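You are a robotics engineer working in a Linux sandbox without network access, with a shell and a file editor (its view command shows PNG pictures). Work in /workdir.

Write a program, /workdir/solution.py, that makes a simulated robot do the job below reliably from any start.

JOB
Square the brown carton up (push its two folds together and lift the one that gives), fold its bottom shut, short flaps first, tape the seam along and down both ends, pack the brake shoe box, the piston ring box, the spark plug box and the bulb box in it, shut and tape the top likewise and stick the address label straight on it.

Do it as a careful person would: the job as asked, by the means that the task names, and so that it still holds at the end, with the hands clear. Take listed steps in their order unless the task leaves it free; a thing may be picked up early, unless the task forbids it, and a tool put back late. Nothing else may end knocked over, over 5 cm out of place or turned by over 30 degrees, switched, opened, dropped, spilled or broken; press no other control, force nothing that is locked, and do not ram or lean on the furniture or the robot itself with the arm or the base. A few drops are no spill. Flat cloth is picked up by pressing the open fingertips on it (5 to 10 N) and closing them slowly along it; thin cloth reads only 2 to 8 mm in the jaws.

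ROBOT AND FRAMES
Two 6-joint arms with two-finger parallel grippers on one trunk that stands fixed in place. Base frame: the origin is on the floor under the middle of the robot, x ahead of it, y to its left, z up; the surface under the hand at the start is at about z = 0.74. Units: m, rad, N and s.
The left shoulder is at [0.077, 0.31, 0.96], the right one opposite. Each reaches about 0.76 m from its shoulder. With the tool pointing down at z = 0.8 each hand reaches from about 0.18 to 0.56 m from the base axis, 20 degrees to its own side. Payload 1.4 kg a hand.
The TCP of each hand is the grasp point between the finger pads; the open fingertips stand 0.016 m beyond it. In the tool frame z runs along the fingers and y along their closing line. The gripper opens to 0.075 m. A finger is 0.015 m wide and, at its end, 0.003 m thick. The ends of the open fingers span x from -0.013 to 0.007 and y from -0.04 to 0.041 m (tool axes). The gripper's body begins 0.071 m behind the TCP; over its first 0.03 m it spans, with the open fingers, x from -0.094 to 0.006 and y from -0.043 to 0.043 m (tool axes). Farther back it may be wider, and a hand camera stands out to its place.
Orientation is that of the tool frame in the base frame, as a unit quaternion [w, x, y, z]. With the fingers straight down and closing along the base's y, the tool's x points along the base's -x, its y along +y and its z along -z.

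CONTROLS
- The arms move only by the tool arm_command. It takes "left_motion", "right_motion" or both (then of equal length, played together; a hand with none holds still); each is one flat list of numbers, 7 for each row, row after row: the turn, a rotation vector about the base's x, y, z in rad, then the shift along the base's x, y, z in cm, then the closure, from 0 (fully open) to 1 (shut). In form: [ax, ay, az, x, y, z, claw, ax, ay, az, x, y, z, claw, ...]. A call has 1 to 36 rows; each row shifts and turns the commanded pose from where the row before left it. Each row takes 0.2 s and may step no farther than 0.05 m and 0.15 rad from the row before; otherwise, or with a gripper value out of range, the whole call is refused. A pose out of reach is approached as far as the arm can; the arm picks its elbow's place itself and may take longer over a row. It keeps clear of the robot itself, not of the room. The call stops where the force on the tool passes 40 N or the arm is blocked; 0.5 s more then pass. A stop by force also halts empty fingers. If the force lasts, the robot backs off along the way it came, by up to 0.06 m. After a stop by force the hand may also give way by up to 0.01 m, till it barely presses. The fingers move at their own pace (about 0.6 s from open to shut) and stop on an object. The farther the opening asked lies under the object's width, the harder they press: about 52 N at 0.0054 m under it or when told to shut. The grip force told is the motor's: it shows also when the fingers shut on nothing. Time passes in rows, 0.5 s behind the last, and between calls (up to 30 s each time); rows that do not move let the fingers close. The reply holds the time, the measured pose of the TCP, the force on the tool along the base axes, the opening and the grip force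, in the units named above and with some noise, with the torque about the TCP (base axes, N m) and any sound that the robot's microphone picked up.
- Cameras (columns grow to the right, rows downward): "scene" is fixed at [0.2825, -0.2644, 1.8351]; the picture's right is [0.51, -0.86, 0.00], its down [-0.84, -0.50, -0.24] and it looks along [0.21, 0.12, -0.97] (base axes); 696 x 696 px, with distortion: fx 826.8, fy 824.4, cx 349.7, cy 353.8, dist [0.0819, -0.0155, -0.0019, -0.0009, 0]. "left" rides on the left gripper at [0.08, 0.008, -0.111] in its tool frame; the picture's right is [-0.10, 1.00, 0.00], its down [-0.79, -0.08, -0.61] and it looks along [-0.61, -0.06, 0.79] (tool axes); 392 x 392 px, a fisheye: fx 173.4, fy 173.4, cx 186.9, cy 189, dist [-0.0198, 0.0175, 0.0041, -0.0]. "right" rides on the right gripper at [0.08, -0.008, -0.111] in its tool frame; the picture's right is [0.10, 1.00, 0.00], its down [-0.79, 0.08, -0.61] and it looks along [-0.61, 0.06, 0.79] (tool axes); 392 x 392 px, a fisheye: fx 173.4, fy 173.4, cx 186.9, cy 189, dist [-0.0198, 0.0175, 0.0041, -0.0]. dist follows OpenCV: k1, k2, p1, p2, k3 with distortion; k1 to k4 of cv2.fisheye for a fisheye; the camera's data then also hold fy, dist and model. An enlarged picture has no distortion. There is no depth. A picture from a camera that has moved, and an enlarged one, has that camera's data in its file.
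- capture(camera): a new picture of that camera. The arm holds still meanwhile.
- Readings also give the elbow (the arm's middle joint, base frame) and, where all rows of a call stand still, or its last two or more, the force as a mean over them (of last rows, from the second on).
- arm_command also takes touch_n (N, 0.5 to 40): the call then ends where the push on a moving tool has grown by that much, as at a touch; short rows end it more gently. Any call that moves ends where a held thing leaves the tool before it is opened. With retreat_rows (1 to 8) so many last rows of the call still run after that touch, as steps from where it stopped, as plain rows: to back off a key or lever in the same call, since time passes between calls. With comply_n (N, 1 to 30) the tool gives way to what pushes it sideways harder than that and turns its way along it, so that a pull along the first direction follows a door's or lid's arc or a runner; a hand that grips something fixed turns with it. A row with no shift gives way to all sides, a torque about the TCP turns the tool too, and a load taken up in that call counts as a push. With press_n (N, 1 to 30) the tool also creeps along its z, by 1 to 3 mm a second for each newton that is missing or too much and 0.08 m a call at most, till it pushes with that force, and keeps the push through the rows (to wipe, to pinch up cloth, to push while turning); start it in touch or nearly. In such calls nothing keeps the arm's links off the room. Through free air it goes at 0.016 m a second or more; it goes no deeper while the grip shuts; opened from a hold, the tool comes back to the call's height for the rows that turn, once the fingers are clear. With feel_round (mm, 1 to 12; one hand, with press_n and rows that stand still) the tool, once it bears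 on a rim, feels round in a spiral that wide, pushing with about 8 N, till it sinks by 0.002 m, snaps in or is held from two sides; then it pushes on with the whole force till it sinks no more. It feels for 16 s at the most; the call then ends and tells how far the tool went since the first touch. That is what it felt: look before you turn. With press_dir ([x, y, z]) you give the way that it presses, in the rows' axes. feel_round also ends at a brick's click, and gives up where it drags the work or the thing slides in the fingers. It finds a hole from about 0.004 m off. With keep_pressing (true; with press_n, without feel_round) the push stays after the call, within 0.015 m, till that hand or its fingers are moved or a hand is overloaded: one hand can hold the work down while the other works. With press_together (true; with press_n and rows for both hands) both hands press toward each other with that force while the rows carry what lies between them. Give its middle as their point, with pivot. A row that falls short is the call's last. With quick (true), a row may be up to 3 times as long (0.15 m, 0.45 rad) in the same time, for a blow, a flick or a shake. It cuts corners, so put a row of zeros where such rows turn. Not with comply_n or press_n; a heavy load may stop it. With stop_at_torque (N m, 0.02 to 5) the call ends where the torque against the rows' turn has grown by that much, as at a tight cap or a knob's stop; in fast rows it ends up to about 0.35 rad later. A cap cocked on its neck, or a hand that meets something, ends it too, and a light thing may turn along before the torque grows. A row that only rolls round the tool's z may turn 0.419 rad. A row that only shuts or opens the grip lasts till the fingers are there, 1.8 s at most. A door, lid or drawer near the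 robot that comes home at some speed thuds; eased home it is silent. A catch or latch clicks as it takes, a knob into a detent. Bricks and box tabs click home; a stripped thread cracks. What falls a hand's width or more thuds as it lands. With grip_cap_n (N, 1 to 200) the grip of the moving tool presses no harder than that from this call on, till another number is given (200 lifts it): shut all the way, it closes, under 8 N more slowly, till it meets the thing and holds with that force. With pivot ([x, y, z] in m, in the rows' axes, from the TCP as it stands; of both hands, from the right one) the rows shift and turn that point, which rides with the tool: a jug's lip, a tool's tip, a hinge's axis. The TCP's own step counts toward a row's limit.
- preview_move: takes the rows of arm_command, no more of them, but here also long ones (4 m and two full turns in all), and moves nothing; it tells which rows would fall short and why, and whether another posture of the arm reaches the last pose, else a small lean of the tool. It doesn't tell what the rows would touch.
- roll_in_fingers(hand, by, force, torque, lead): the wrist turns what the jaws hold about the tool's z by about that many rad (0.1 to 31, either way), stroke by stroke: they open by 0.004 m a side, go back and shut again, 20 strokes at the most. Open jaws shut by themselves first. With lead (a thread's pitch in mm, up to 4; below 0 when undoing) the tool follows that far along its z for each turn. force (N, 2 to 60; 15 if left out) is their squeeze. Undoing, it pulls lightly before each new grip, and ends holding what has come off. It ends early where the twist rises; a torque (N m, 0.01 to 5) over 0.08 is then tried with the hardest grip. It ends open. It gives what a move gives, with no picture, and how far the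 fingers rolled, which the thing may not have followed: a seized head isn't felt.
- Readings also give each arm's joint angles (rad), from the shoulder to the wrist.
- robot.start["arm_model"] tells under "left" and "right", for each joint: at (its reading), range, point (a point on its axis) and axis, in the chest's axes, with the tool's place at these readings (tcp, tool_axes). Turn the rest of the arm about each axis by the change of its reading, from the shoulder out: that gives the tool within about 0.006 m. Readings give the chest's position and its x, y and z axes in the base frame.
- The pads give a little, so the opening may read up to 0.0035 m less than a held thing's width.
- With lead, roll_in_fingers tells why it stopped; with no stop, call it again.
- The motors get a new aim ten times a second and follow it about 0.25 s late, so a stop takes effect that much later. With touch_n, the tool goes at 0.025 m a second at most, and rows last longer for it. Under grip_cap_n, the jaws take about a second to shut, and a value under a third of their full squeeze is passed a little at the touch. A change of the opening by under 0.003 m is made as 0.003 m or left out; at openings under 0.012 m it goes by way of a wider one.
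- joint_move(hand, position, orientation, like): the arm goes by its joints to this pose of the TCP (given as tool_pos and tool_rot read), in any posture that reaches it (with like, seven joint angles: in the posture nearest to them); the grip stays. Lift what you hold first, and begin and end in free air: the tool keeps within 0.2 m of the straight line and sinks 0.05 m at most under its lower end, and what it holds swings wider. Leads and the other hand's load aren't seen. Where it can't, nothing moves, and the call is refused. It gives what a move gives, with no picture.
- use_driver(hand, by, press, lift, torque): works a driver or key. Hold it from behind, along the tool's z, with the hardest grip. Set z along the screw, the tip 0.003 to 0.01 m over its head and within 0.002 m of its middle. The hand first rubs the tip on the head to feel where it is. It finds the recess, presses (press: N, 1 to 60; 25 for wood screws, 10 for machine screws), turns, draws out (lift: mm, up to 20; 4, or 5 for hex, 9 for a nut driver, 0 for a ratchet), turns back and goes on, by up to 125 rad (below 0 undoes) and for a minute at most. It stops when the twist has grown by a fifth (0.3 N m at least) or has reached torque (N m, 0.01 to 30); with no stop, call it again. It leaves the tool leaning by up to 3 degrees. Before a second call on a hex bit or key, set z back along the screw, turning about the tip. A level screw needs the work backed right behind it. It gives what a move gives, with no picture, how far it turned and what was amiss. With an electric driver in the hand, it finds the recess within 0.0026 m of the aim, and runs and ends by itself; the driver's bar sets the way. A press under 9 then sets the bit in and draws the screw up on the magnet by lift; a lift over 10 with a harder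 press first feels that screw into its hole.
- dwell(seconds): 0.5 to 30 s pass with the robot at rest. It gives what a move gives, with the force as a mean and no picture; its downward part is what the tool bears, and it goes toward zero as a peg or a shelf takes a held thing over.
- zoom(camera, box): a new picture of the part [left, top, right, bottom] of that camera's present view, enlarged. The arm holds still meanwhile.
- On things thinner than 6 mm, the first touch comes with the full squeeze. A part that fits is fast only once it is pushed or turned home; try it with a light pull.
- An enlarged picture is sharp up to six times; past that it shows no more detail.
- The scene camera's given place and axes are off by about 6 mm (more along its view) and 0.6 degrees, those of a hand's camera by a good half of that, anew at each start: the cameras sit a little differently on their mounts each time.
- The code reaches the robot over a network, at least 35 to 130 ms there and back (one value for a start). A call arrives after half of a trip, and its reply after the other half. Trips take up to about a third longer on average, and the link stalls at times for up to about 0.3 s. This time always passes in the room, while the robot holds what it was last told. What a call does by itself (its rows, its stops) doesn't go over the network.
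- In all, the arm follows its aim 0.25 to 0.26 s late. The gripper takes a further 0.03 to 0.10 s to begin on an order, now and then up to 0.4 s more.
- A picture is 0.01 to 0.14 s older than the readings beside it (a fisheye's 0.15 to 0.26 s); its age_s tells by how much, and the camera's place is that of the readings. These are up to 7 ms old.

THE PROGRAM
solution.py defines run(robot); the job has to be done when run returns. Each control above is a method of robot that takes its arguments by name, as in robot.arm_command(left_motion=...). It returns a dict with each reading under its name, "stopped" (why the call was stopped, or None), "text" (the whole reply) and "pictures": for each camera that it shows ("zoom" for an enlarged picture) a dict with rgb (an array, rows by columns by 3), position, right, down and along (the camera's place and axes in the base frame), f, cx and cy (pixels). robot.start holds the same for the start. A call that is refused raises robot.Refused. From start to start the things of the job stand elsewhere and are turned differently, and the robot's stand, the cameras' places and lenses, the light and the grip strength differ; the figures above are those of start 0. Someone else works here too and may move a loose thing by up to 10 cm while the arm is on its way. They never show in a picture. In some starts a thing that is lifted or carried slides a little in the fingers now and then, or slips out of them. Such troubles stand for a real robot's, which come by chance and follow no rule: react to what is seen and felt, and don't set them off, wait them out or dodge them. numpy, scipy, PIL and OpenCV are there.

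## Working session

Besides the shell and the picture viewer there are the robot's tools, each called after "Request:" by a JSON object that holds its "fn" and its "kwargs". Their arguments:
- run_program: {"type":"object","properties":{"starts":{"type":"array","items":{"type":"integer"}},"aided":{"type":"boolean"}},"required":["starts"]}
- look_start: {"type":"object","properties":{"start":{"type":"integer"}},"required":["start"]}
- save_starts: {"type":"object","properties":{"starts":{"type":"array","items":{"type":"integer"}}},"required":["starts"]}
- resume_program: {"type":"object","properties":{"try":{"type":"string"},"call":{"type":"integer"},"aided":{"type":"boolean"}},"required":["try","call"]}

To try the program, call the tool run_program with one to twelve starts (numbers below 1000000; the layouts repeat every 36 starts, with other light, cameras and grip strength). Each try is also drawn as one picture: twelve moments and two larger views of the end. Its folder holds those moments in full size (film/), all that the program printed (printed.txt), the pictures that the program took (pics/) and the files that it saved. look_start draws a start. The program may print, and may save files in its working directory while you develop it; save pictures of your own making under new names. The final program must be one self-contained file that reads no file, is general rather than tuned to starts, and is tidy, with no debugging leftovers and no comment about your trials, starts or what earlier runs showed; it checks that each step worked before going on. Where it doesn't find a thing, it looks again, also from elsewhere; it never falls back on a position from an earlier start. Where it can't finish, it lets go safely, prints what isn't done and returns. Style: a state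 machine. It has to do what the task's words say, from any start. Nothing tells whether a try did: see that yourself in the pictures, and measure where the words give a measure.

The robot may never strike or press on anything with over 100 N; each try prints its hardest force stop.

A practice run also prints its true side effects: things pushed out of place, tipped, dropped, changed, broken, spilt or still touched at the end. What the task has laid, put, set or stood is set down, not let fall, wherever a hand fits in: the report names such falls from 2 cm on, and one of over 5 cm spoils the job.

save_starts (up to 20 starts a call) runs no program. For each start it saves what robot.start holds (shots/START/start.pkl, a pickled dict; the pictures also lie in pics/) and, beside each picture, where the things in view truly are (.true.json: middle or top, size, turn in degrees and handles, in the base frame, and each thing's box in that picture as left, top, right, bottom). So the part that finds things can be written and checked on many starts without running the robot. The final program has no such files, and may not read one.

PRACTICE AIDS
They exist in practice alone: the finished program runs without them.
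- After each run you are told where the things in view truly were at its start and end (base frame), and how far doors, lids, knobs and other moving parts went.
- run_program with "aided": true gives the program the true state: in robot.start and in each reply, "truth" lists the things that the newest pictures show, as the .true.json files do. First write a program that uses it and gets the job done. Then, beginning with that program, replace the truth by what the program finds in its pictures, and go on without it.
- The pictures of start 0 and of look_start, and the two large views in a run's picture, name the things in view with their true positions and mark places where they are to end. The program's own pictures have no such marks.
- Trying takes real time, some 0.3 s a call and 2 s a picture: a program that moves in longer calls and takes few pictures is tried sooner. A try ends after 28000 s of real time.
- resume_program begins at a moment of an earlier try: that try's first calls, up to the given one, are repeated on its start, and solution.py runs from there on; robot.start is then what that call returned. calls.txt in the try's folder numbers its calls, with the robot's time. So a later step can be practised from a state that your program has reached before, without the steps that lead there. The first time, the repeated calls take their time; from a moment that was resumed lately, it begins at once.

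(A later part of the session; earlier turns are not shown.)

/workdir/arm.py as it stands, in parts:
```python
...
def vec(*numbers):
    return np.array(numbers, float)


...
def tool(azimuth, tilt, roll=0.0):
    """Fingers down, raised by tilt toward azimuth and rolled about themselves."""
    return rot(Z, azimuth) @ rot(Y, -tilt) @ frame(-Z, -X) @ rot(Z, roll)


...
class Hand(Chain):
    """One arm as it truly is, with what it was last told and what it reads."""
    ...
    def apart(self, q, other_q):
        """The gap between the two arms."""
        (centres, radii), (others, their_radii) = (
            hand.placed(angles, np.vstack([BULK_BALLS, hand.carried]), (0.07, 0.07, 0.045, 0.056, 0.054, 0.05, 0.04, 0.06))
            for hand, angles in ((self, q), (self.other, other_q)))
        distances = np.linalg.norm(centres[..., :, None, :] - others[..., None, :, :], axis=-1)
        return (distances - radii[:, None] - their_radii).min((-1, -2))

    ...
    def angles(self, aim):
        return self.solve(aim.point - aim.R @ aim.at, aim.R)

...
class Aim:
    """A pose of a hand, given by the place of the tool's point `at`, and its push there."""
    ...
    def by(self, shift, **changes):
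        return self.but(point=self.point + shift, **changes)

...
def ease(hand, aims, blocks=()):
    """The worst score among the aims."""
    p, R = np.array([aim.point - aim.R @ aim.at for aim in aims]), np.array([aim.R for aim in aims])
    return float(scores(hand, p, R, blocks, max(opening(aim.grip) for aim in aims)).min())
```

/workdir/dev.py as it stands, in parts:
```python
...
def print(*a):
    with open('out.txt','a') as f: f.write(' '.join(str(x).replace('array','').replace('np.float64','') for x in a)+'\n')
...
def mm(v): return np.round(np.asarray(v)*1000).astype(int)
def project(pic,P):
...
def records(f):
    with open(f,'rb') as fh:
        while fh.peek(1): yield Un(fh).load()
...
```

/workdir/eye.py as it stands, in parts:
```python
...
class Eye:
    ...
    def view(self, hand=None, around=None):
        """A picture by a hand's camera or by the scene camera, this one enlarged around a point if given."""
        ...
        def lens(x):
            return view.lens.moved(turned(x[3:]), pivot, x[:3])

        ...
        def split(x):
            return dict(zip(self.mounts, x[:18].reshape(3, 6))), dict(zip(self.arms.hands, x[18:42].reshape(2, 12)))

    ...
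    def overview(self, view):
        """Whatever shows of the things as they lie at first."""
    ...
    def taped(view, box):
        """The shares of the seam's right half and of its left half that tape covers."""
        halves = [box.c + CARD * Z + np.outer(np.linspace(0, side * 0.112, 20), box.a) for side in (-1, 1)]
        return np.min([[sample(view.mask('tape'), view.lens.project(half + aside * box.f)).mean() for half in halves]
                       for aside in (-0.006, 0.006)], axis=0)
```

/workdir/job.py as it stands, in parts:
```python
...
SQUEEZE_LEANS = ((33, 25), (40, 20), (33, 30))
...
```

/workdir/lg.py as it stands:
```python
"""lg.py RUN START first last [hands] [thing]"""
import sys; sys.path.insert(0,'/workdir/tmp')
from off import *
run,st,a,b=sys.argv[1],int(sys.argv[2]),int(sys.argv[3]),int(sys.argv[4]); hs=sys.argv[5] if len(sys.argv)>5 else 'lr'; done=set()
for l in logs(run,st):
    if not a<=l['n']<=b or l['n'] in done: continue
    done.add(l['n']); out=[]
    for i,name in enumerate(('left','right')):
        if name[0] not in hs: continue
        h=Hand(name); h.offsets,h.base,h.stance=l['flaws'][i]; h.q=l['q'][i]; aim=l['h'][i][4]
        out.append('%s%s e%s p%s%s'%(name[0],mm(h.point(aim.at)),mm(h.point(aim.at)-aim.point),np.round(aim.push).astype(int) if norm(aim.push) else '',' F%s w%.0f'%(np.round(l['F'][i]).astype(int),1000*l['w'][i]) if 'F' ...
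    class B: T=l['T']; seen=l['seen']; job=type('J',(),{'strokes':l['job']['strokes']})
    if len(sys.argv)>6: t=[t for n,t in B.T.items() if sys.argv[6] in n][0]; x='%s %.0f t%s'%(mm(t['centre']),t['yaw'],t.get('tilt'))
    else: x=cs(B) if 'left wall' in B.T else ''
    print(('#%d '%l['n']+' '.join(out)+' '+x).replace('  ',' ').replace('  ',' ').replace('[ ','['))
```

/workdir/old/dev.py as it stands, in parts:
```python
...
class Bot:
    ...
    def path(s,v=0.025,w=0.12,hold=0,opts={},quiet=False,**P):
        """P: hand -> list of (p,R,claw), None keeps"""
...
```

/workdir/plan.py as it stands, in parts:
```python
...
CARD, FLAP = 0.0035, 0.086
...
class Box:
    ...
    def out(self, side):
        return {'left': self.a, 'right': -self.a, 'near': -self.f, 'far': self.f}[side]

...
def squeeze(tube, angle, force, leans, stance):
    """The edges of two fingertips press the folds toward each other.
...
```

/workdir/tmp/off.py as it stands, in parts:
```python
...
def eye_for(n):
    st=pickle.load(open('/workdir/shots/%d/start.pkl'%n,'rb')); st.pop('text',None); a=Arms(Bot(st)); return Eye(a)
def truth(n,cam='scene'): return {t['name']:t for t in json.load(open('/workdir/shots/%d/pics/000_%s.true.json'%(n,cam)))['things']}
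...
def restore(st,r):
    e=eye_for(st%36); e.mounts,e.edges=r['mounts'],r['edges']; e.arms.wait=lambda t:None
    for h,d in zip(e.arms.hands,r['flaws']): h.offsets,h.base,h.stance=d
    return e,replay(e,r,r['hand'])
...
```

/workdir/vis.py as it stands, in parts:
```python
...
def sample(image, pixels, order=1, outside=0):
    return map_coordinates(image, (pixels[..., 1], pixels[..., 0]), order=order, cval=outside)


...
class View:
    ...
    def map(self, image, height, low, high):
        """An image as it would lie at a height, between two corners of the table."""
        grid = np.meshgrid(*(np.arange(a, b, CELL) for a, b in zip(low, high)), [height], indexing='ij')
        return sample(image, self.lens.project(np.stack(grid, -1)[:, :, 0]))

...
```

View /workdir/tmp/a.png

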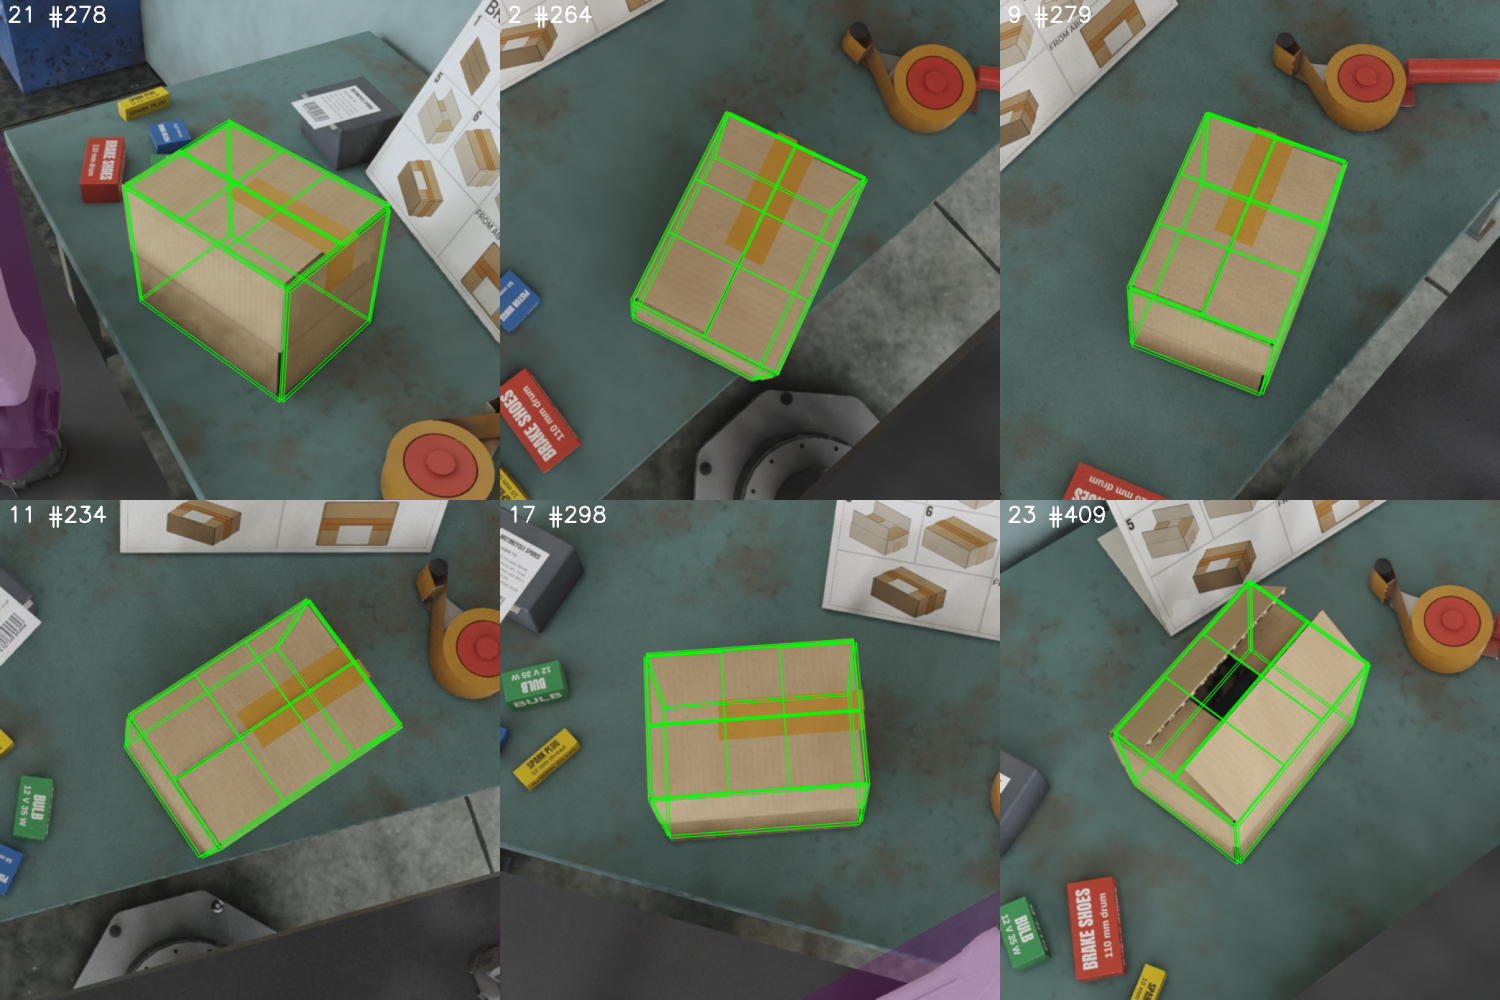

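```bash
cd /workdir && sed -n 1,125p vis.py && cat tmp/off.py && ls runs | sed 's/_start.*//' | sort -n | uniq | tail -30 | tr '\n' ' '
```

```text
from plan import *
from copy import copy

import cv2
from scipy.ndimage import map_coordinates
from scipy.optimize import least_squares

# --------------------------------------------------------------------------
# Pictures
# --------------------------------------------------------------------------
HUES = {    # direction and half width in degrees, least and most strength, in logs of red and blue over green
    'table': (-170, 40, 0.1, 0.42), 'card': (-60, 18, 0.19, 9), 'tape': (-70, 9, 0.72, 9), 'red': (-14, 13, 0.35, 9),
    'yellow': (-88, 9, 0.5, 9), 'green': (-143, 17, 0.42, 9), 'blue': (138, 24, 0.3, 9), 'white': (0, 180, 0, 0.14)}
TABLE_TINT = vec(-0.22, 0, -0.05)
CELL = 0.002                  # of maps of the table
CORNERS = np.array(list(product((-0.5, 0.5), repeat=3)))
RIDGES = np.array([(i, j) for i in range(8) for j in range(i) if i ^ j in (1, 2, 4)])


def corners(block):
    return block.centre + (CORNERS * block.size) @ block.R.T


def hides(block, eye, points):
    """Whether the block lies between the eye and each point."""
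    start, ways = (eye - block.centre) @ block.R, (points - eye) @ block.R + 1e-12
    bounds = np.array([(side * block.size - start) / ways for side in (-0.5, 0.5)])
    return bounds.min(0).max(-1) < np.minimum(bounds.max(0).min(-1), 1)


def sample(image, pixels, order=1, outside=0):
    return map_coordinates(image, (pixels[..., 1], pixels[..., 0]), order=order, cval=outside)


class Lens:
    """Where a camera stands and how it maps the room to pixels."""

    def __init__(self, picture):
        self.position = np.array(picture['position'], float)
        self.R = frame(picture['along'], np.array(picture['right']))
        self.focal, self.centre = vec(picture['f'], picture.get('fy', picture['f'])), vec(picture['cx'], picture['cy'])
        self.fisheye = picture.get('model') == 'fisheye'
        self.dist = vec(*picture.get('dist', ()), 0, 0, 0, 0, 0)[:5]

    def moved(self, turn, pivot, shift):
        lens = copy(self)
        lens.position, lens.R = pivot + shift + turn @ (self.position - pivot), turn @ self.R
        return lens

    def project(self, points):
        d = (points - self.position) @ self.R
        if self.fisheye:
            aside = np.linalg.norm(d[..., :2], axis=-1, keepdims=True) + 1e-12
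            angle = np.minimum(np.arctan2(aside, d[..., 2:]), 1.7)
            flat = d[..., :2] / aside * angle * np.polyval([*self.dist[3::-1], 1], angle ** 2)
        else:
            k1, k2, p1, p2, k3 = self.dist
            flat = d[..., :2] / np.maximum(d[..., 2:], 0.02)
            r2 = np.minimum((flat ** 2).sum(-1, keepdims=True), 1)
            flat = flat * (np.polyval([k3, k2, k1, 1], r2) + 2 * flat @ [[p2], [p1]]) + r2 * (p2, p1)
        return self.centre + self.focal * flat

    def scale(self, points):
        """Pixels to a metre at these points."""
        return self.focal[0] / np.linalg.norm(points - self.position, axis=-1)


class View:
    """A picture with its lens, its colours told apart, and the parts in which the robot hides the room."""

    def __init__(self, rgb, lens):
        self.lens = lens
        rgb = cv2.GaussianBlur(rgb.astype(np.float32), (0, 0), 0.7) + 3
        self.rgb = rgb * np.exp(-self.table_tint(rgb)).astype(np.float32)
        red, green, blue = np.log(self.rgb).transpose(2, 0, 1)
        self.hue = np.degrees(np.arctan2(blue - green, red - green))
        self.strength = np.hypot(red - green, blue - green)
        self.shape, self.masks = green.shape, {}
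        self.hidden = (self.rgb.max(2) < 12).astype(np.uint8)

    def table_tint(self, rgb):
        """The camera's colour cast, told from the table."""
        pixels = self.lens.project(np.array(list(product(np.arange(0.3, 0.66, 0.01), np.arange(-0.6, 0.3, 0.01), [TABLE]))))
        logs = np.log(np.column_stack([sample(plane, pixels, 0, 1) for plane in rgb.transpose(2, 0, 1)]))
        tints = (logs - logs[:, 1:2] - TABLE_TINT)[logs[:, 1] > 3.5]
        tint = ZERO
        for reach in (0.15, 0.1, 0.07, 0.05):
            near = np.linalg.norm(tints - tint, axis=1) < reach
            tint = np.median(tints[near], axis=0) if near.sum() > 30 else tint
        return tint

    def mask(self, colour):
        if colour not in self.masks:
            hue, spread, least, most = HUES[colour]
            mask = (abs(wrap(self.hue - hue)) <= spread) & (self.strength >= least) & (self.strength < most)
            bright = 1.5 * np.median(self.rgb[..., 1][self.mask('table') > 0]) if colour == 'white' else 22
            self.masks[colour] = (mask & (self.rgb.max(2) > bright)).astype(np.float32)
        return self.masks[colour]

    def shade(self, colour):
        """How much of a colour each pixel holds; unlike the mask it mixes evenly across an edge."""
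        if colour == 'white':
            return self.rgb.min(2)
        hue = HUES[colour][0]
        return self.rgb @ np.float32((cos(hue), -cos(hue) - sin(hue), sin(hue)))

    def paint(self, image, points, value=1, lens=None):
        """Fills the convex hull of some points of the room."""
        pixels = np.clip((lens or self.lens).project(points), -2000, 2000)
        cv2.fillConvexPoly(image, cv2.convexHull(np.int32(16 * pixels)), value, shift=4)

    def cover(self, blocks, lens=None):
        image = np.zeros(self.shape, np.uint8)
        for block in blocks:
            ends = corners(block)[RIDGES]
            self.paint(image, np.linspace(ends[:, 0], ends[:, 1], 5 if self.lens.fisheye else 2).reshape(-1, 3), 1, lens)
        return image

    def evidence(self, colour):
        """For each pixel, how much it speaks for a thing of this colour being there."""
        return (1.3 * self.mask(colour) - 0.3 - 0.7 * self.mask('table')) * (1 - self.hidden)

    def map(self, image, height, low, high):
        """An image as it would lie at a height, between two corners of the table."""
        grid = np.meshgrid(*(np.arange(a, b, CELL) for a, b in zip(low, high)), [height], indexing='ij')
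"""offline helpers"""
import sys; sys.path.insert(0,'/workdir')
from dev import *
from builtins import print
import json,time,warnings; warnings.simplefilter('ignore')
class Bot:
    def __init__(s,start): s.start=start; s.pic=None
    def capture(s,camera): return {'pictures':{camera:s.pic or s.start['pictures'][camera]}}
    def zoom(s,camera,box): return {'pictures':{'zoom':s.pic}}
def eye_for(n):
    st=pickle.load(open('/workdir/shots/%d/start.pkl'%n,'rb')); st.pop('text',None); a=Arms(Bot(st)); return Eye(a)
def truth(n,cam='scene'): return {t['name']:t for t in json.load(open('/workdir/shots/%d/pics/000_%s.true.json'%(n,cam)))['things']}
SF=pickle.load(open('/workdir/tmp/scenefit.pkl','rb'))
def true_mount(e,n):
    x=SF[n]; x=x[0] if isinstance(x,tuple) else x; R=e.scene.R; e.mounts['scene']=np.r_[R.T@x[:3],R.T@x[3:6]]
def replay(e,r,hand=None):
    for h,q,w,c in zip(e.arms.hands,r['q'],r['w'],r['carried']): h.q,h.width,h.carried=q,w,c
    e.arms.robot.pic={**r['pic'],'rgb':cv2.imdecode(r['pic']['rgb'],1)}
    return e.view(hand and getattr(e.arms,hand))
def draw(view,blocks,k=1,colour=(0,255,0),im=None):
    if im is None: im=cv2.resize(np.clip(view.rgb*(1-0.3*view.hidden[...,None])+30*view.hidden[...,None]*np.array([1,0,1]),0,255).astype(np.uint8)[...,::-1],None,fx=k,fy=k)
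    for b in blocks:
        for a,c in corners(b)[RIDGES]:
            cv2.polylines(im,[np.int32(((view.lens.project(np.linspace(a,c,6))+0.5)*k-0.5)*16)],False,colour,1,cv2.LINE_AA,4)
    return im
def sheet(ims,cols,size,f='/workdir/tmp/a.png'):
    ims=[cv2.resize(i,(size,size),interpolation=cv2.INTER_AREA) for i in ims]
    while len(ims)%cols: ims.append(ims[0]*0)
    cv2.imwrite(f,np.vstack([np.hstack(ims[i:i+cols]) for i in range(0,len(ims),cols)]))
def restore(st,r):
    e=eye_for(st%36); e.mounts,e.edges=r['mounts'],r['edges']; e.arms.wait=lambda t:None
    for h,d in zip(e.arms.hands,r['flaws']): h.offsets,h.base,h.stance=d
    return e,replay(e,r,r['hand'])
def look(run,st,n): return min(records('/workdir/runs/%s_start%d/looks.pkl'%(run,st)),key=lambda r:abs(r['n']-n))
def logs(run,st): return list(records('/workdir/runs/%s_start%d/log2.pkl'%(run,st)))
077 078 079 080 081 082 083 084 085 086 087 088 089 090 091 092 093 094 095 096 097 098 099 100 101 102 103 104 105 106 
```

```bash
cd /workdir && cat > tmp/t27.py <<'E'
import sys; sys.path.insert(0,'/workdir/tmp')
from off import *
from multiprocessing import Pool
def one(d):
    st=int(d.split('start')[1]); out=[]
    try: fits={f['n']:f for f in records(d+'/fits.pkl')}; rs=list(records(d+'/looks.pkl'))
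    except Exception as ex: return out
    last=None
    for r in rs:
        f=fits.get(r['n'])
        if r['state']=='tape' and f and isinstance(f['found'],Box) and not r['hand'] and abs(r['q'][0][0])>0.7:
            try: e,v=restore(st,r)
            except Exception as ex: continue
            box=f['found']
            def S(al,asd): return sample(v.strength,v.lens.project(box.c+CARD*Z+np.outer(al,box.a)+asd*box.f))
            ref=np.median([S(np.linspace(-0.1,0.1,20),a) for a in (-0.065,0.065)])
            hs=[np.minimum(*[S(np.linspace(0,s*0.112,20),a) for a in (-0.007,0.007)]) for s in (-1,1)]
            T=r['T']; up='bottom' if box.rim>0.9 else 'top'
            out.append('%s #%d ref %.2f  R %s L %s old %s flaps %.0f %.0f'%(d[14:],r['n'],ref,np.percentile(hs[0]/ref,(10,50,90)).round(2),np.percentile(hs[1]/ref,(10,50,90)).round(2),e.taped(v,box).round(1),T['front %s flap'%up]['now'],T['back %s flap'%up]['now']))
    return out
ds=[d for d in sorted(glob.glob('/workdir/runs/*_start*')) if int(d[14:17])>=96]
with Pool(4) as p:
    for o in p.map(one,ds):
        for l in o: print(l)
E
nproc; time python3 tmp/t27.py 2>&1 | tail -70
```

```text
2
103_start18 #379 ref 0.34  R [1.08 1.14 1.4 ] L [0.1  1.06 1.21] old [0.1 0. ] flaps 53 59
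103_start18 #381 ref 0.35  R [0.86 0.9  0.91] L [0.83 0.86 0.89] old [0. 0.] flaps 52 46
103_start18 #383 ref 0.36  R [1.01 1.07 1.21] L [0.12 1.07 1.15] old [0.1 0. ] flaps 52 48
103_start18 #385 ref 0.34  R [0.89 0.92 0.95] L [0.86 0.88 0.91] old [0. 0.] flaps 52 46
103_start18 #392 ref 0.34  R [0.9  0.92 0.95] L [0.87 0.89 0.91] old [0. 0.] flaps 52 46
103_start18 #394 ref 0.35  R [1.06 1.09 1.24] L [0.16 1.09 1.15] old [0. 0.] flaps 52 48
103_start18 #403 ref 0.34  R [0.91 0.93 0.95] L [0.89 0.9  0.92] old [0. 0.] flaps 52 46
103_start18 #405 ref 0.36  R [0.98 1.   1.02] L [0.15 0.98 1.01] old [0. 0.] flaps 52 46
103_start18 #417 ref 0.38  R [0.89 0.9  0.93] L [0.88 0.93 0.96] old [0. 0.] flaps 52 45
103_start18 #431 ref 0.33  R [0.88 0.91 0.93] L [0.86 0.88 0.9 ] old [0. 0.] flaps 52 45
103_start2 #226 ref 0.32  R [0.99 1.   1.02] L [0.07 0.08 0.3 ] old [0. 0.] flaps 90 90
103_start2 #262 ref 0.33  R [3.11 3.13 3.15] L [0.93 0.95 3.14] old [1.  0.2] flaps 90 90
103_start2 #342 ref 0.33  R [3.12 3.13 3.16] L [3.11 3.13 3.16] old [1. 1.] flaps 90 90
103_start26 #273 ref 0.32  R [0.37 1.3  1.4 ] L [0.37 1.12 1.25] old [0. 0.] flaps 53 53
103_start26 #275 ref 0.25  R [0.39 1.64 1.72] L [0.37 1.3  1.49] old [0. 0.] flaps 53 54
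103_start26 #277 ref 0.32  R [0.39 1.29 1.36] L [0.21 1.04 1.15] old [0. 0.] flaps 53 53
103_start26 #279 ref 0.26  R [0.27 1.58 1.65] L [0.24 1.3  1.4 ] old [0. 0.] flaps 53 56
103_start26 #281 ref 0.31  R [0.26 1.26 1.4 ] L [0.25 1.1  1.19] old [0. 0.] flaps 53 53
103_start26 #283 ref 0.28  R [0.3  1.47 1.57] L [0.39 1.18 1.29] old [0. 0.] flaps 53 55
103_start26 #285 ref 0.33  R [0.29 1.23 1.3 ] L [0.28 1.01 1.09] old [0. 0.] flaps 53 53
103_start26 #292 ref 0.32  R [0.22 1.21 1.29] L [0.22 1.01 1.09] old [0. 0.] flaps 53 53
103_start26 #294 ref 0.29  R [0.51 1.43 1.49] L [0.06 0.1  0.34] old [0. 0.] flaps 53 55
103_start26 #307 ref 0.29  R [0.44 1.28 1.32] L [0.07 0.12 0.36] old [0. 0.] flaps 61 82
103_start26 #399 ref 0.33  R [0.21 1.2  1.3 ] L [0.17 0.97 1.08] old [0. 0.] flaps 52 49
103_start26 #401 ref 0.28  R [0.3  1.47 1.59] L [0.35 1.21 1.29] old [0. 0.] flaps 52 54
103_start26 #403 ref 0.33  R [0.29 1.2  1.24] L [0.28 1.   1.1 ] old [0. 0.] flaps 52 53
103_start26 #405 ref 0.29  R [0.49 1.46 1.52] L [0.08 0.19 0.4 ] old [0. 0.] flaps 52 55
103_start26 #407 ref 0.33  R [0.35 0.84 0.92] L [0.33 0.82 0.87] old [0. 0.] flaps 51 55
103_start26 #411 ref 0.33  R [0.34 0.93 1.  ] L [0.31 1.04 1.16] old [0. 0.] flaps 51 51
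103_start26 #418 ref 0.32  R [0.33 0.95 1.04] L [0.32 1.05 1.17] old [0. 0.] flaps 51 51
103_start26 #420 ref 0.24  R [0.26 1.49 1.68] L [0.06 0.14 1.27] old [0. 0.] flaps 51 53
103_start26 #422 ref 0.32  R [0.35 1.19 1.32] L [0.33 1.12 1.28] old [0. 0.] flaps 51 52
103_start26 #424 ref 0.24  R [0.35 1.64 1.78] L [0.07 0.14 0.98] old [0. 0.] flaps 51 54
103_start26 #426 ref 0.32  R [0.34 1.27 1.33] L [0.29 1.14 1.37] old [0. 0.] flaps 51 53
103_start26 #428 ref 0.25  R [0.38 1.62 1.73] L [0.05 0.14 0.6 ] old [0. 0.] flaps 51 54
103_start26 #430 ref 0.32  R [0.19 1.27 1.36] L [0.38 1.1  1.38] old [0. 0.] flaps 51 52
103_start26 #437 ref 0.32  R [0.22 1.27 1.39] L [0.37 1.11 1.33] old [0. 0.] flaps 51 52
103_start33 #237 ref 0.30  R [0.99 1.01 1.03] L [0.04 0.07 1.01] old [0. 0.] flaps 90 90
103_start33 #295 ref 0.30  R [3.06 3.1  3.14] L [0.91 0.94 3.17] old [1.  0.4] flaps 90 90
103_start33 #337 ref 0.31  R [0.95 0.98 2.94] L [0.03 0.04 0.1 ] old [0.3 0. ] flaps 90 90
103_start33 #349 ref 0.31  R [0.93 0.97 2.97] L [0.04 0.06 2.97] old [0.4 0.2] flaps 90 90
103_start33 #385 ref 0.30  R [2.97 3.   3.02] L [2.99 3.03 3.07] old [1. 1.] flaps 90 90
103_start33 #533 ref 0.29  R [0.98 1.   1.02] L [0.06 0.13 1.03] old [0. 0.] flaps 90 90
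103_start33 #569 ref 0.30  R [3.03 3.08 3.11] L [0.91 0.94 3.15] old [1.  0.4] flaps 90 90
103_start33 #621 ref 0.31  R [0.96 1.   3.03] L [0.03 0.06 2.4 ] old [0.4 0.1] flaps 90 90
103_start33 #633 ref 0.31  R [0.96 0.98 3.06] L [0.05 0.08 3.11] old [0.4 0.2] flaps 90 90
103_start33 #669 ref 0.30  R [3.01 3.07 3.1 ] L [3.13 3.17 3.19] old [1. 1.] flaps 90 90
106_start0 #208 ref 0.32  R [0.25 0.99 1.07] L [0.11 0.23 1.22] old [0. 0.] flaps 90 33
106_start0 #215 ref 0.25  R [0.55 0.96 1.01] L [0.37 0.95 1.  ] old [0. 0.] flaps 53 33
106_start0 #244 ref 0.24  R [0.47 0.98 1.16] L [0.45 1.03 1.12] old [0. 0.] flaps 50 33
106_start0 #273 ref 0.30  R [0.43 0.81 0.82] L [0.36 0.83 0.87] old [0. 0.] flaps 53 34
106_start0 #302 ref 0.30  R [0.58 0.82 0.85] L [0.69 0.81 0.84] old [0. 0.] flaps 53 29
106_start0 #331 ref 0.33  R [0.73 0.75 0.78] L [0.55 0.76 0.78] old [0. 0.] flaps 53 51
106_start11 #187 ref 0.28  R [1.03 1.05 1.12] L [0.05 0.14 1.05] old [0. 0.] flaps 87 90
106_start11 #234 ref 0.30  R [3.2  3.26 3.35] L [0.91 0.95 3.29] old [1.  0.2] flaps 88 90
106_start14 #256 ref 0.21  R [0.37 1.8  1.91] L [0.44 1.38 1.71] old [0. 0.] flaps 27 -7
106_start14 #263 ref 0.21  R [0.43 1.75 1.81] L [0.37 1.42 1.66] old [0. 0.] flaps 27 -1
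106_start17 #219 ref 0.29  R [0.97 1.01 1.06] L [0.03 0.36 1.14] old [0. 0.] flaps 87 90
106_start17 #298 ref 0.30  R [2.77 2.85 2.93] L [0.9  0.94 2.94] old [1.  0.4] flaps 90 90
106_start2 #264 ref 0.33  R [3.08 3.11 3.16] L [0.94 0.96 3.16] old [1.  0.2] flaps 90 90
106_start21 #223 ref 0.28  R [0.92 0.96 0.99] L [0.28 1.   1.21] old [0. 0.] flaps 88 90
106_start21 #278 ref 0.27  R [2.5  2.53 2.57] L [0.93 0.95 2.57] old [0. 0.] flaps 89 90
106_start21 #285 ref 0.28  R [2.48 2.51 2.53] L [0.91 0.95 2.54] old [0. 0.] flaps 89 90
106_start23 #254 ref 0.31  R [0.22 1.01 1.04] L [0.03 0.08 0.15] old [0. 0.] flaps 90 34
106_start23 #261 ref 0.32  R [0.28 1.24 1.45] L [0.29 1.09 1.22] old [0. 0.] flaps 53 33
106_start23 #283 ref 0.29  R [0.98 1.   1.03] L [0.04 0.08 1.03] old [0. 0.] flaps 89 90
106_start23 #290 ref 0.32  R [0.22 1.07 1.24] L [0.23 0.87 0.94] old [0. 0.] flaps 53 52
106_start23 #312 ref 0.30  R [1.04 1.08 1.11] L [0.04 0.08 1.04] old [0. 0.] flaps 90 53
106_start9 #189 ref 0.28  R [0.91 1.04 1.08] L [0.03 0.1  0.22] old [0. 0.] flaps 88 90
106_start9 #279 ref 0.29  R [3.03 3.08 3.15] L [0.93 0.94 3.16] old [1.  0.2] flaps 89 90
real	0m9.035s
user	0m13.681s
sys	0m1.502s
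```

```bash
cd /workdir && sed -n '/== square/,$p' runs/106_start18/out.txt | cut -c1-150 | head -12; python3 lg.py 106 18 114 134 | cut -c1-190; echo; sed -n '/== square/,$p' runs/106_start15/out.txt | cut -c1-190 | head -12; sed -n '/== square/,/== stand/p' runs/106_start21/out.txt | cut -c1-150 | head;  sed -n '/== square/,/== stand/p' runs/106_start17/out.txt | cut -c1-150 | head
```

```text
== square #109 t214 r8
 #110 T[ 441 -176] y21 2 q0.7 1.0 e[8 7] 0 C [ 463 -263  747] y21 p90 th2 
  #112 !limit right [ 0.  0. 15.  3.  0.  0.]
 #113 T[ 439 -170] y21 2 q0.8 1.0 e[ 6 13] 0 C [ 463 -262  748] y21 p90 r-2 th2 
  #114 !limit right [0. 0. 4. 0. 0. 0.]
  #116 !limit right [0. 0. 7. 0. 0. 0.]
  #118 !limit right [0. 0. 9. 0. 0. 0.]
  #120 !limit right [ 0.  0. 11.  0.  0.  0.]
  #121 !limit right [0. 0. 9. 0. 0. 0.]
  #122 !limit right [0. 0. 3. 0. 0. 0.]
  #127 !limit right [0. 0. 0. 3. 0. 0.]
 #140 T[ 444 -186] y23 2 q0.9 1.0 e[9 7] 0 C [ 468 -271  749] y23 p90 th3 
#114 l[361 -63 753] e[-2 4 -2] p F[-4 4 1] w0 r[503 -468 749] e[-16 11 -15] p F[-3 1 0] w8 C [463 -263 747] y22 p90 th2 
#115 l[364 -66 756] e[2 1 1] p F[-2 3 2] w0 r[505 -469 749] e[-14 10 -16] p F[-6 4 1] w8 C [463 -263 747] y22 p90 th2 
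#116 l[364 -67 756] e[2 1 1] p F[-3 4 2] w0 r[505 -471 749] e[-14 8 -15] p F[6 -4 -3] w8 C [463 -263 747] y22 p90 th2 
#117 l[365 -67 756] e[2 1 1] p F[-2 3 2] w0 r[507 -472 751] e[-12 6 -13] p F[7 -4 -2] w8 C [463 -263 747] y22 p90 th2 
#118 l[365 -67 756] e[2 1 1] p F[-2 3 2] w0 r[498 -464 749] e[-21 15 -15] p F[-1 1 0] w8 C [463 -263 747] y22 p90 th2 
#119 l[365 -67 756] e[2 0 1] p F[-3 2 2] w0 r[497 -463 750] e[-22 16 -15] p F[-2 0 1] w8 C [463 -263 747] y22 p90 th2 
#120 l[365 -68 756] e[2 0 1] p F[-3 3 1] w0 r[498 -467 748] e[-21 12 -17] p F[-5 4 2] w8 C [463 -263 747] y22 p90 th2 
#121 l[362 -62 741] e[-1 5 1] p[0 0 -2] F[-3 6 6] w0 r[503 -471 744] e[-16 8 -5] p[0 0 -2] F[-7 5 5] w7 C [463 -263 747] y22 p90 th2 
#122 l[362 -62 741] e[-1 5 1] p[0 0 -2] F[-4 7 7] w0 r[514 -447 755] e[2 11 5] p[-2 5 -2] F[7 -7 -2] w8 C [460 -256 747] y20 p90 th2 
#123 l[363 -66 743] e[0 1 3] p[3 -7 -3] F[-6 12 6] w0 r[514 -439 757] e[3 19 7] p[-3 8 -2] F[6 -9 -1] w8 C [461 -257 747] y21 p90 th2 
#124 l[363 -67 743] e[0 1 3] p[3 -7 -3] F[-6 12 7] w0 r[514 -438 770] e[3 19 8] p[-3 8 0] F[5 -6 -3] w8 C [461 -257 753] y20 p90 r2 th2 
#125 l[364 -68 744] e[1 0 4] p[5 -12 -4] F[-7 16 9] w0 r[513 -436 774] e[2 21 13] p[-5 14 -1] F[1 -6 -2] w8 C [461 -257 755] y20 p90 r2 th2 
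#126 l[364 -69 744] e[1 -1 4] p[7 -19 -5] F[-10 20 9] w0 r[512 -434 776] e[1 23 14] p[-8 21 -1] F[11 -16 -2] w9 C [460 -256 756] y20 p90 th8 
#127 l[364 -69 744] e[1 -1 4] p[6 -15 -5] F[-8 19 8] w0 r[509 -424 818] e[2 23 9] p[-6 17 -3] F[6 -12 1] w8 C [458 -251 777] y20 p90 th23 
#128 l[365 -68 743] e[2 -1 3] p[3 -8 -3] F[-5 11 6] w0 r[501 -411 852] e[0 19 11] p[-3 9 -2] F[2 -6 -1] w8 C [454 -245 794] y20 p90 th36 
#129 l[368 -72 744] e[5 -4 4] p[3 -7 -3] F[0 -1 1] w0 r[474 -341 904] e[-6 36 9] p[-3 7 -3] F[5 -2 1] w0 C [470 -281 748] y24 p90 th3 
#130 l[401 -93 750] e[-4 -17 10] p[0 -7 -3] F[-4 2 4] w0 r[424 -377 905] e[19 30 16] p[0 7 -3] F[1 0 2] w0 C [470 -281 748] y24 p90 th3 
#131 l[402 -92 750] e[-3 -16 10] p[0 -7 -3] F[-3 1 4] w0 r[433 -219 893] e[28 31 -6] p[0 2 -5] F[-5 -4 -2] w0 C [470 -281 748] y24 p90 th3 
#132 l[402 -92 750] e[-3 -16 10] p[0 -7 -3] F[-4 2 4] w0 r[433 -221 896] e[28 28 -3] p[0 1 -6] F[-4 -3 -1] w0 C [470 -281 748] y24 p90 th3 
#133 l[411 84 836] e[6 0 -4] p F[0 -1 -3] w0 r[433 -222 896] e[28 28 -3] p[0 1 -6] F[-3 -2 0] w0 C [468 -272 748] y23 p90 th3 
#134 l[406 86 836] e[1 2 -4] p F[-1 -1 -3] w0 r[433 -170 853] e[28 29 -12] p[0 1 -8] F[-6 -5 -1] w0 C [468 -272 748] y23 p90 th3 

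== square #248 t552 r16
 #249 T[ 286 -206] y18 2 q0.6 0.9 e[ 0 -8] 0 C [ 312 -279  747] y18 p90 th2 
 #252 T[ 286 -206] y18 2 q0.6 0.9 e[ 0 -8] 0 C [ 312 -280  747] y18 p90 th2 
  #257 left hand out of reach, approached as far as the arm can: row 1 (row 1: the arm would meet the robot's body; short by 0.004 m and 0.0 rad)
  #261 left hand out of reach, approached as far as the arm can: row 1 (row 1: the arm would meet the robot's body; short by 0.01 m and 0.017 rad)
square: the left hand does not get to its aim
 #269 T[ 286 -206] y18 2 q0.6 0.9 e[ 1 -8] 0 C [ 312 -279  747] y18 p90 th2 
== square #269 t588 r16
 #270 T[ 286 -206] y18 2 q0.6 0.9 e[ 1 -8] 0 C [ 312 -279  747] y18 p90 th2 
 #273 T[ 286 -206] y18 2 q0.6 0.9 e[ 1 -8] 0 C [ 312 -279  747] y18 p90 th2 
  #274 left hand out of reach, approached as far as the arm can: row 2 (row 2: the arm would meet the robot's body; short by 0.011 m and 0.035 rad)
  #277 left hand out of reach, approached as far as the arm can: row 1 (row 1: the arm would meet the robot's body; short by 0.019 m and 0.07 rad)
== square #121 t248 r9
 #122 T[ 335 -173] y20 2 q0.7 1.0 e[-2  9] 0 C [ 367 -262  747] y20 p90 th2 
 #125 T[ 334 -174] y20 2 q0.7 1.0 e[-3  8] 0 C [ 366 -262  747] y20 p90 th2 
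  #134 stopped in row 4 (right hand): the force on the tool passed  [-0.  3.  4.] [-3.  1. -0.]
square: a move was cut short: stopped in row 4 (right hand): the force on the tool passed its limit at 40 N (the readings are from after the
 #141 T[ 335 -173] y20 2 q0.7 1.0 e[-2  9] 0 C [ 367 -262  747] y20 p90 th2 
== square #141 t290 r10
 #142 T[ 335 -173] y20 2 q0.7 1.0 e[-2  9] 0 C [ 367 -262  747] y20 p90 th2 
 #145 T[ 334 -174] y20 2 q0.7 1.0 e[-3  8] 0 C [ 366 -262  747] y20 p90 th2 
 #169 T[ 442 -227] y10 86 q0.9 1.0 e[-3  3] 1 C [ 446 -236  827] y9 p91 
== square #106 t221 r9
 #107 T[ 375 -129] y10 2 q0.7 1.0 e[-17   0] 0 C [ 405 -213  747] y10 p90 th2 
 #110 T[ 375 -129] y10 2 q0.8 1.0 e[-16   0] 0 C [ 405 -212  747] y10 p90 th2 
square: the carton does not open
 #134 T[ 367 -129] y8 2 q0.7 1.0 e[-17   0] 0 C [ 396 -213  747] y8 p90 th2 
== square #134 t272 r10
 #135 T[ 367 -130] y8 2 q0.7 1.0 e[-17  -1] 0 C [ 396 -213  747] y8 p90 th2 
 #138 T[ 367 -130] y8 2 q0.8 1.0 e[-17  -1] 0 C [ 396 -213  747] y8 p90 th2 
  #159 !limit right [0. 0. 2. 6. 0. 0.]
  #161 !limit right [0. 0. 0. 4. 0. 0.]
```

```bash
cd /workdir && cat > tmp/t28.py <<'E'
import sys; sys.path.insert(0,'/workdir/tmp')
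from off import *
L,R=Hand('left'),Hand('right'); L.other,R.other=R,L
for h in (L,R): h.q=h.angles(Aim(vec(.22,.5*h.side,1),tool(50*h.side,30)))
def rate(tube):
    def aims(st): 
        a=squeeze(tube,2,18,SQUEEZE_LEANS[0],st); b=squeeze(tube,60,8,(58,0),st)
        return [[a[i],b[i],a[i].by(0.02*h.side*tube.a+0.06*Z)] for i,h in enumerate((L,R))]
    def merit(st): return sum(min(ease(h,x[:2]),0.7) for h,x in zip((L,R),aims(st)))-abs(st[0])*3-abs(st[1]-6)/150-abs(st[2]-11)/100
    st=max(product((0,0.035,-0.035),(-8,6,16,26,35),(0,11,20,28)),key=merit); x=aims(st)
    return st,[round(ease(h,a),2) for h,a in zip((L,R),x)],'q3 %s'%np.round([h.angles(a[0])[2] for h,a in zip((L,R),x)],2),'apart %.0f'%(1000*min(L.apart(L.angles(a),R.angles(b)) for a,b in zip(*x)))
if __name__=='__main__':
  for n in range(36):
    T=truth(n); t=T['brown carton']; e=eye_for(n); v=e.view(); o=e.overview(v); c=o['carton']
    print(n,mm(c.c[:2]),'%.0f'%c.yaw,'edge',mm(e.edges),*rate(c),'label',mm(o['label'].centre[:2]) if 'label' in o else None)
E
time python3 tmp/t28.py
```

```text
0 [ 458 -176] 20 edge [314 416] (-0.035, 6, 28) [1.1, -0.72] q3 [1.87 0.72] apart 275 label [672 197]
1 [ 433 -254] 1 edge [262 344] (0, 6, 20) [1.1, 0.57] q3 [1.19 1.  ] apart 309 label [638 157]
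2 [ 515 -164] -26 edge [312 446] (-0.035, 35, 11) [0.62, 1.09] q3 [1.21 2.11] apart 352 label [575 314]Traceback (most recent call last):
  File "/workdir/tmp/t28.py", line 14, in <module>
    T=truth(n); t=T['brown carton']; e=eye_for(n); v=e.view(); o=e.overview(v); c=o['carton']
                  ~^^^^^^^^^^^^^^^^
KeyError: 'brown carton'

real	0m7.564s
user	0m7.172s
sys	0m0.232s
```

```bash
cd /workdir && sed -i "s/T=truth(n); t=T\['brown carton'\]; //" tmp/t28.py && time python3 tmp/t28.py; python3 lg.py 106 21 126 135 | cut -c1-190;  python3 lg.py 106 17 111 128 | cut -c1-190
```

```text
0 [ 458 -176] 20 edge [314 416] (-0.035, 6, 28) [1.1, -0.72] q3 [1.87 0.72] apart 275 label [672 197]
1 [ 433 -254] 1 edge [262 344] (0, 6, 20) [1.1, 0.57] q3 [1.19 1.  ] apart 309 label [638 157]
2 [ 515 -164] -26 edge [312 446] (-0.035, 35, 11) [0.62, 1.09] q3 [1.21 2.11] apart 352 label [575 314]
3 [ 395 -181] 3 edge [220 306] (0, 6, 11) [1.1, 0.99] q3 [1.74 1.33] apart 341 label [616  40]
4 [ 462 -230] -2 edge [258 292] (0, 6, 11) [1.07, -0.09] q3 [0.95 0.84] apart 342 label [698  50]
5 [ 422 -185] 17 edge [210 402] (0, 6, 28) [1.1, 0.42] q3 [1.86 0.95] apart 292 label [546 244]
6 [ 378 -298] 18 edge [252 314] (0, 6, 11) [1.1, -0.72] q3 [1.58 0.24] apart 186 label [569 138]
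7 [ 508 -100] 5 edge [364 448] (0, 6, 20) [1.09, 1.06] q3 [1.34 1.09] apart 351 label [770 219]
8 [ 322 -137] 4 edge [200 446] (0, 6, 11) [1.1, 1.08] q3 [2.19 1.84] apart 350 label [597 214]
9 [403 -81] 8 edge [204 438] (0, 6, 11) [1.1, 1.07] q3 [2.03 1.5 ] apart 350 label [593 215]
10 [ 403 -210] 1 edge [210 360] (0, 6, 11) [1.1, 0.81] q3 [1.53 1.24] apart 332 label [587 108]
11 [ 413 -182] 9 edge [266 394] (0, 6, 11) [1.1, 0.2] q3 [1.76 0.94] apart 318 label [639 149]
12 [ 499 -122] -0 edge [306 452] (0, 6, 11) [1.09, 0.95] q3 [1.17 1.06] apart 350 label [689 199]
13 [ 361 -215] -4 edge [208 386] (0, 6, 11) [1.1, 1.06] q3 [1.61 1.59] apart 338 label [627 162]
14 [ 512 -120] 16 edge [304 512] (-0.035, 6, 28) [1.1, -0.72] q3 [1.74 0.75] apart 340 label [641 347]
15 [ 306 -218] 17 edge [200 336] (0.035, -8, 11) [1.09, 0.01] q3 [1.95 0.98] apart 273 label [543 127]
16 [ 435 -164] 2 edge [216 458] (0, 6, 11) [1.1, 0.94] q3 [1.55 1.21] apart 350 label [616 234]
17 [ 387 -131] 10 edge [200 398] (0, 6, 11) [1.1, 1.03] q3 [2.04 1.33] apart 350 label None
18 [ 443 -170] 21 edge [318 368] (-0.035, 6, 28) [1.08, -0.72] q3 [1.97 0.82] apart 271 label [727 196]
19 [ 499 -164] -19 edge [306 394] (0, 35, 11) [1.07, 1.08] q3 [1.27 1.76] apart 352 label [657 206]
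20 [ 457 -161] -0 edge [266 408] (0, 6, 11) [1.1, 1.0] q3 [1.36 1.2 ] apart 350 label [643 155]
21 [ 338 -173] 21 edge [202 410] (0.035, 6, 11) [1.06, -0.72] q3 [2.18 0.78] apart 279 label [662 122]
22 [ 431 -275] -0 edge [236 300] (0, 6, 20) [1.08, 0.28] q3 [1.04 0.92] apart 299 label [619  43]
23 [ 354 -272] -0 edge [200 300] (0, 6, 11) [1.1, 0.43] q3 [1.5  1.16] apart 279 label [541  48]
24 [ 479 -217] -2 edge [310 392] (0, 6, 11) [1.06, -0.72] q3 [0.89 0.71] apart 350 label [726  44]
25 [ 388 -227] -1 edge [202 384] (0, 6, 11) [1.1, 0.83] q3 [1.52 1.28] apart 322 label [577  75]
26 [ 379 -277] 28 edge [204 294] (0, 6, 11) [0.74, -0.72] q3 [1.75 0.24] apart 160 label [673 -27]
27 [ 489 -368] -83 edge [296 390] (0, 35, 0) [-0.72, -2.72] q3 [0.24 2.82] apart 253 label [641 166]
28 [ 424 -241] -10 edge [210 344] (0, 6, 11) [1.05, 1.06] q3 [0.86 1.4 ] apart 350 label [649  86]
29 [ 495 -264] 0 edge [304 306] (-0.035, 6, 20) [1.05, -0.72] q3 [0.86 0.76] apart 311 label [682  54]
30 [ 357 -173] 1 edge [206 408] (0, 6, 11) [1.1, 1.07] q3 [1.88 1.65] apart 350 label [605 192]
31 [ 363 -136] 16 edge [214 458] (0, 6, 11) [1.07, 0.71] q3 [2.23 1.21] apart 321 label [623 246]
32 [ 434 -266] 5 edge [220 352] (0, 6, 28) [1.1, 0.41] q3 [1.23 0.95] apart 289 label [613 131]
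33 [ 440 -287] 3 edge [200 292] (0, 6, 28) [1.07, -0.31] q3 [0.99 0.86] apart 283 label [545  68]
34 [ 346 -132] 0 edge [200 424] (0, 6, 11) [1.1, 1.09] q3 [2.03 1.86] apart 350 label [529 179]
35 [ 406 -265] 0 edge [210 308] (0, 6, 11) [1.1, -0.14] q3 [1.27 0.87] apart 292 label [592  54]
#126 l[321 -35 754] e[-3 5 -1] p F[-2 4 1] w0 r[474 -450 768] e[-1 3 3] p F[1 -1 0] w10 C [366 -262 747] y20 p90 th2 
#127 l[325 -40 757] e[2 0 2] p F[-2 4 2] w0 r[478 -452 766] e[3 1 2] p F[0 -1 2] w10 C [366 -262 747] y20 p90 th2 
#128 l[325 -41 756] e[1 -1 1] p F[-2 4 3] w0 r[473 -455 762] e[-2 -2 -2] p F[-3 1 1] w10 C [366 -262 747] y20 p90 th2 
#129 l[325 -41 756] e[1 -1 1] p F[-2 4 3] w0 r[473 -455 762] e[-2 -2 -2] p F[-3 1 1] w10 C [366 -262 747] y20 p90 th2 
#130 l[325 -41 756] e[1 -1 1] p F[-2 2 2] w0 r[473 -451 763] e[-2 2 -1] p F[-4 2 0] w10 C [367 -262 747] y20 p90 th2 
#131 l[325 -41 756] e[1 -1 1] p F[-1 3 2] w0 r[473 -451 763] e[-2 2 -1] p F[-6 3 0] w10 C [367 -262 747] y20 p90 th2 
#132 l[325 -41 757] e[1 -1 2] p F[-2 3 2] w0 r[476 -452 767] e[1 0 3] p F[-4 1 0] w10 C [366 -262 747] y20 p90 th2 
#133 l[322 -37 740] e[-2 3 0] p[0 0 -2] F[-1 3 8] w0 r[480 -455 752] e[5 -2 3] p[0 0 -2] F[-1 -1 2] w10 C [366 -262 747] y20 p90 th2 
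#134 l[323 -37 741] e[-1 3 1] p[0 0 -2] F[0 3 4] w0 r[477 -457 745] e[0 0 0] p F[-3 1 0] w10 C [366 -262 747] y20 p90 th2 
#135 l[328 -44 755] e[5 -6 14] p F[0 0 -3] w12 r[477 -457 745] e[0 0 0] p F[-2 2 1] w10 C [366 -262 747] y20 p90 th2 
#111 l[383 6 754] e[-4 3 -1] p F[-3 2 1] w0 r[459 -423 775] e[-2 7 10] p F[0 0 4] w8 C [405 -212 747] y10 p90 th2 
#112 l[388 3 756] e[1 -1 1] p F[-3 2 2] w0 r[459 -423 774] e[-2 7 10] p F[-2 1 5] w8 C [405 -212 747] y10 p90 th2 
#113 l[388 3 756] e[1 -1 1] p F[-3 3 0] w0 r[463 -428 773] e[1 2 9] p F[-6 7 8] w8 C [405 -212 747] y10 p90 th2 
#114 l[388 3 756] e[1 -1 1] p F[-3 3 1] w0 r[463 -428 773] e[1 2 9] p F[-7 6 8] w8 C [405 -212 747] y10 p90 th2 
#115 l[389 3 756] e[1 -1 1] p F[-2 3 1] w0 r[463 -428 772] e[1 2 8] p F[0 1 11] w8 C [405 -212 747] y10 p90 th2 
#116 l[389 3 756] e[2 -1 1] p F[-3 2 1] w0 r[463 -428 772] e[1 2 8] p F[-1 0 12] w8 C [405 -212 747] y10 p90 th2 
#117 l[389 2 756] e[1 -1 1] p F[-3 2 1] w0 r[463 -427 771] e[1 3 6] p F[0 -1 16] w7 C [405 -212 747] y10 p90 th2 
#118 l[385 6 737] e[-2 3 -3] p[0 0 -2] F[0 1 4] w0 r[464 -427 769] e[2 3 19] p[0 0 -2] F[-4 3 20] w7 C [405 -212 747] y10 p90 th2 
#119 l[385 7 737] e[-2 3 -3] p[0 0 -2] F[1 1 4] w0 r[467 -395 752] e[9 13 2] p[-1 5 -2] F[3 -3 10] w8 C [405 -211 747] y9 p90 th2 
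#120 l[389 -1 740] e[2 -5 0] p[1 -8 -3] F[0 5 2] w0 r[466 -393 752] e[8 15 3] p[-2 9 -2] F[5 -7 9] w8 C [405 -212 747] y9 p90 th2 
#121 l[389 -1 740] e[2 -5 0] p[1 -8 -3] F[0 4 2] w0 r[464 -393 753] e[6 14 -8] p[-2 9 0] F[1 -4 2] w8 C [404 -212 747] y9 p90 th2 
#122 l[390 -3 741] e[3 -7 1] p[2 -13 -4] F[-3 11 4] w0 r[464 -390 754] e[6 17 -8] p[-3 15 -1] F[4 -10 2] w9 C [404 -212 747] y9 p90 th2 
#123 l[391 -4 742] e[4 -8 2] p[3 -20 -5] F[-4 16 5] w0 r[464 -389 754] e[6 18 -8] p[-4 23 -1] F[4 -12 1] w9 C [404 -212 747] y9 p90 th2 
#124 l[390 -3 741] e[3 -7 1] p[3 -16 -5] F[-2 13 4] w0 r[447 -389 778] e[-9 7 -31] p[-3 18 -3] F[2 -15 -2] w9 C [394 -211 758] y6 p90 th10 
#125 l[389 -1 740] e[2 -5 0] p[1 -9 -3] F[-3 7 5] w0 r[447 -382 811] e[-7 -3 -30] p[-2 10 -2] F[4 -11 0] w9 C [394 -206 776] y7 p90 th22 
#126 l[388 1 739] e[1 -3 -1] p[0 0 -2] F[0 0 4] w0 r[452 -402 749] e[-6 6 -1] p[0 0 -2] F[-7 4 13] w8 C [396 -213 747] y7 p90 th2 
#127 l[384 4 756] e[-3 0 -4] p F[0 0 -3] w0 r[464 -429 753] e[2 -1 -17] p F[-5 5 2] w8 C [396 -213 747] y8 p90 th2 
#128 l[382 4 752] e[-2 0 -4] p F[2 0 2] w12 r[463 -429 753] e[2 -1 -17] p F[-4 5 2] w8 C [396 -213 747] y8 p90 th2 
real	1m23.996s
user	1m18.059s
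sys	0m0.505s
```

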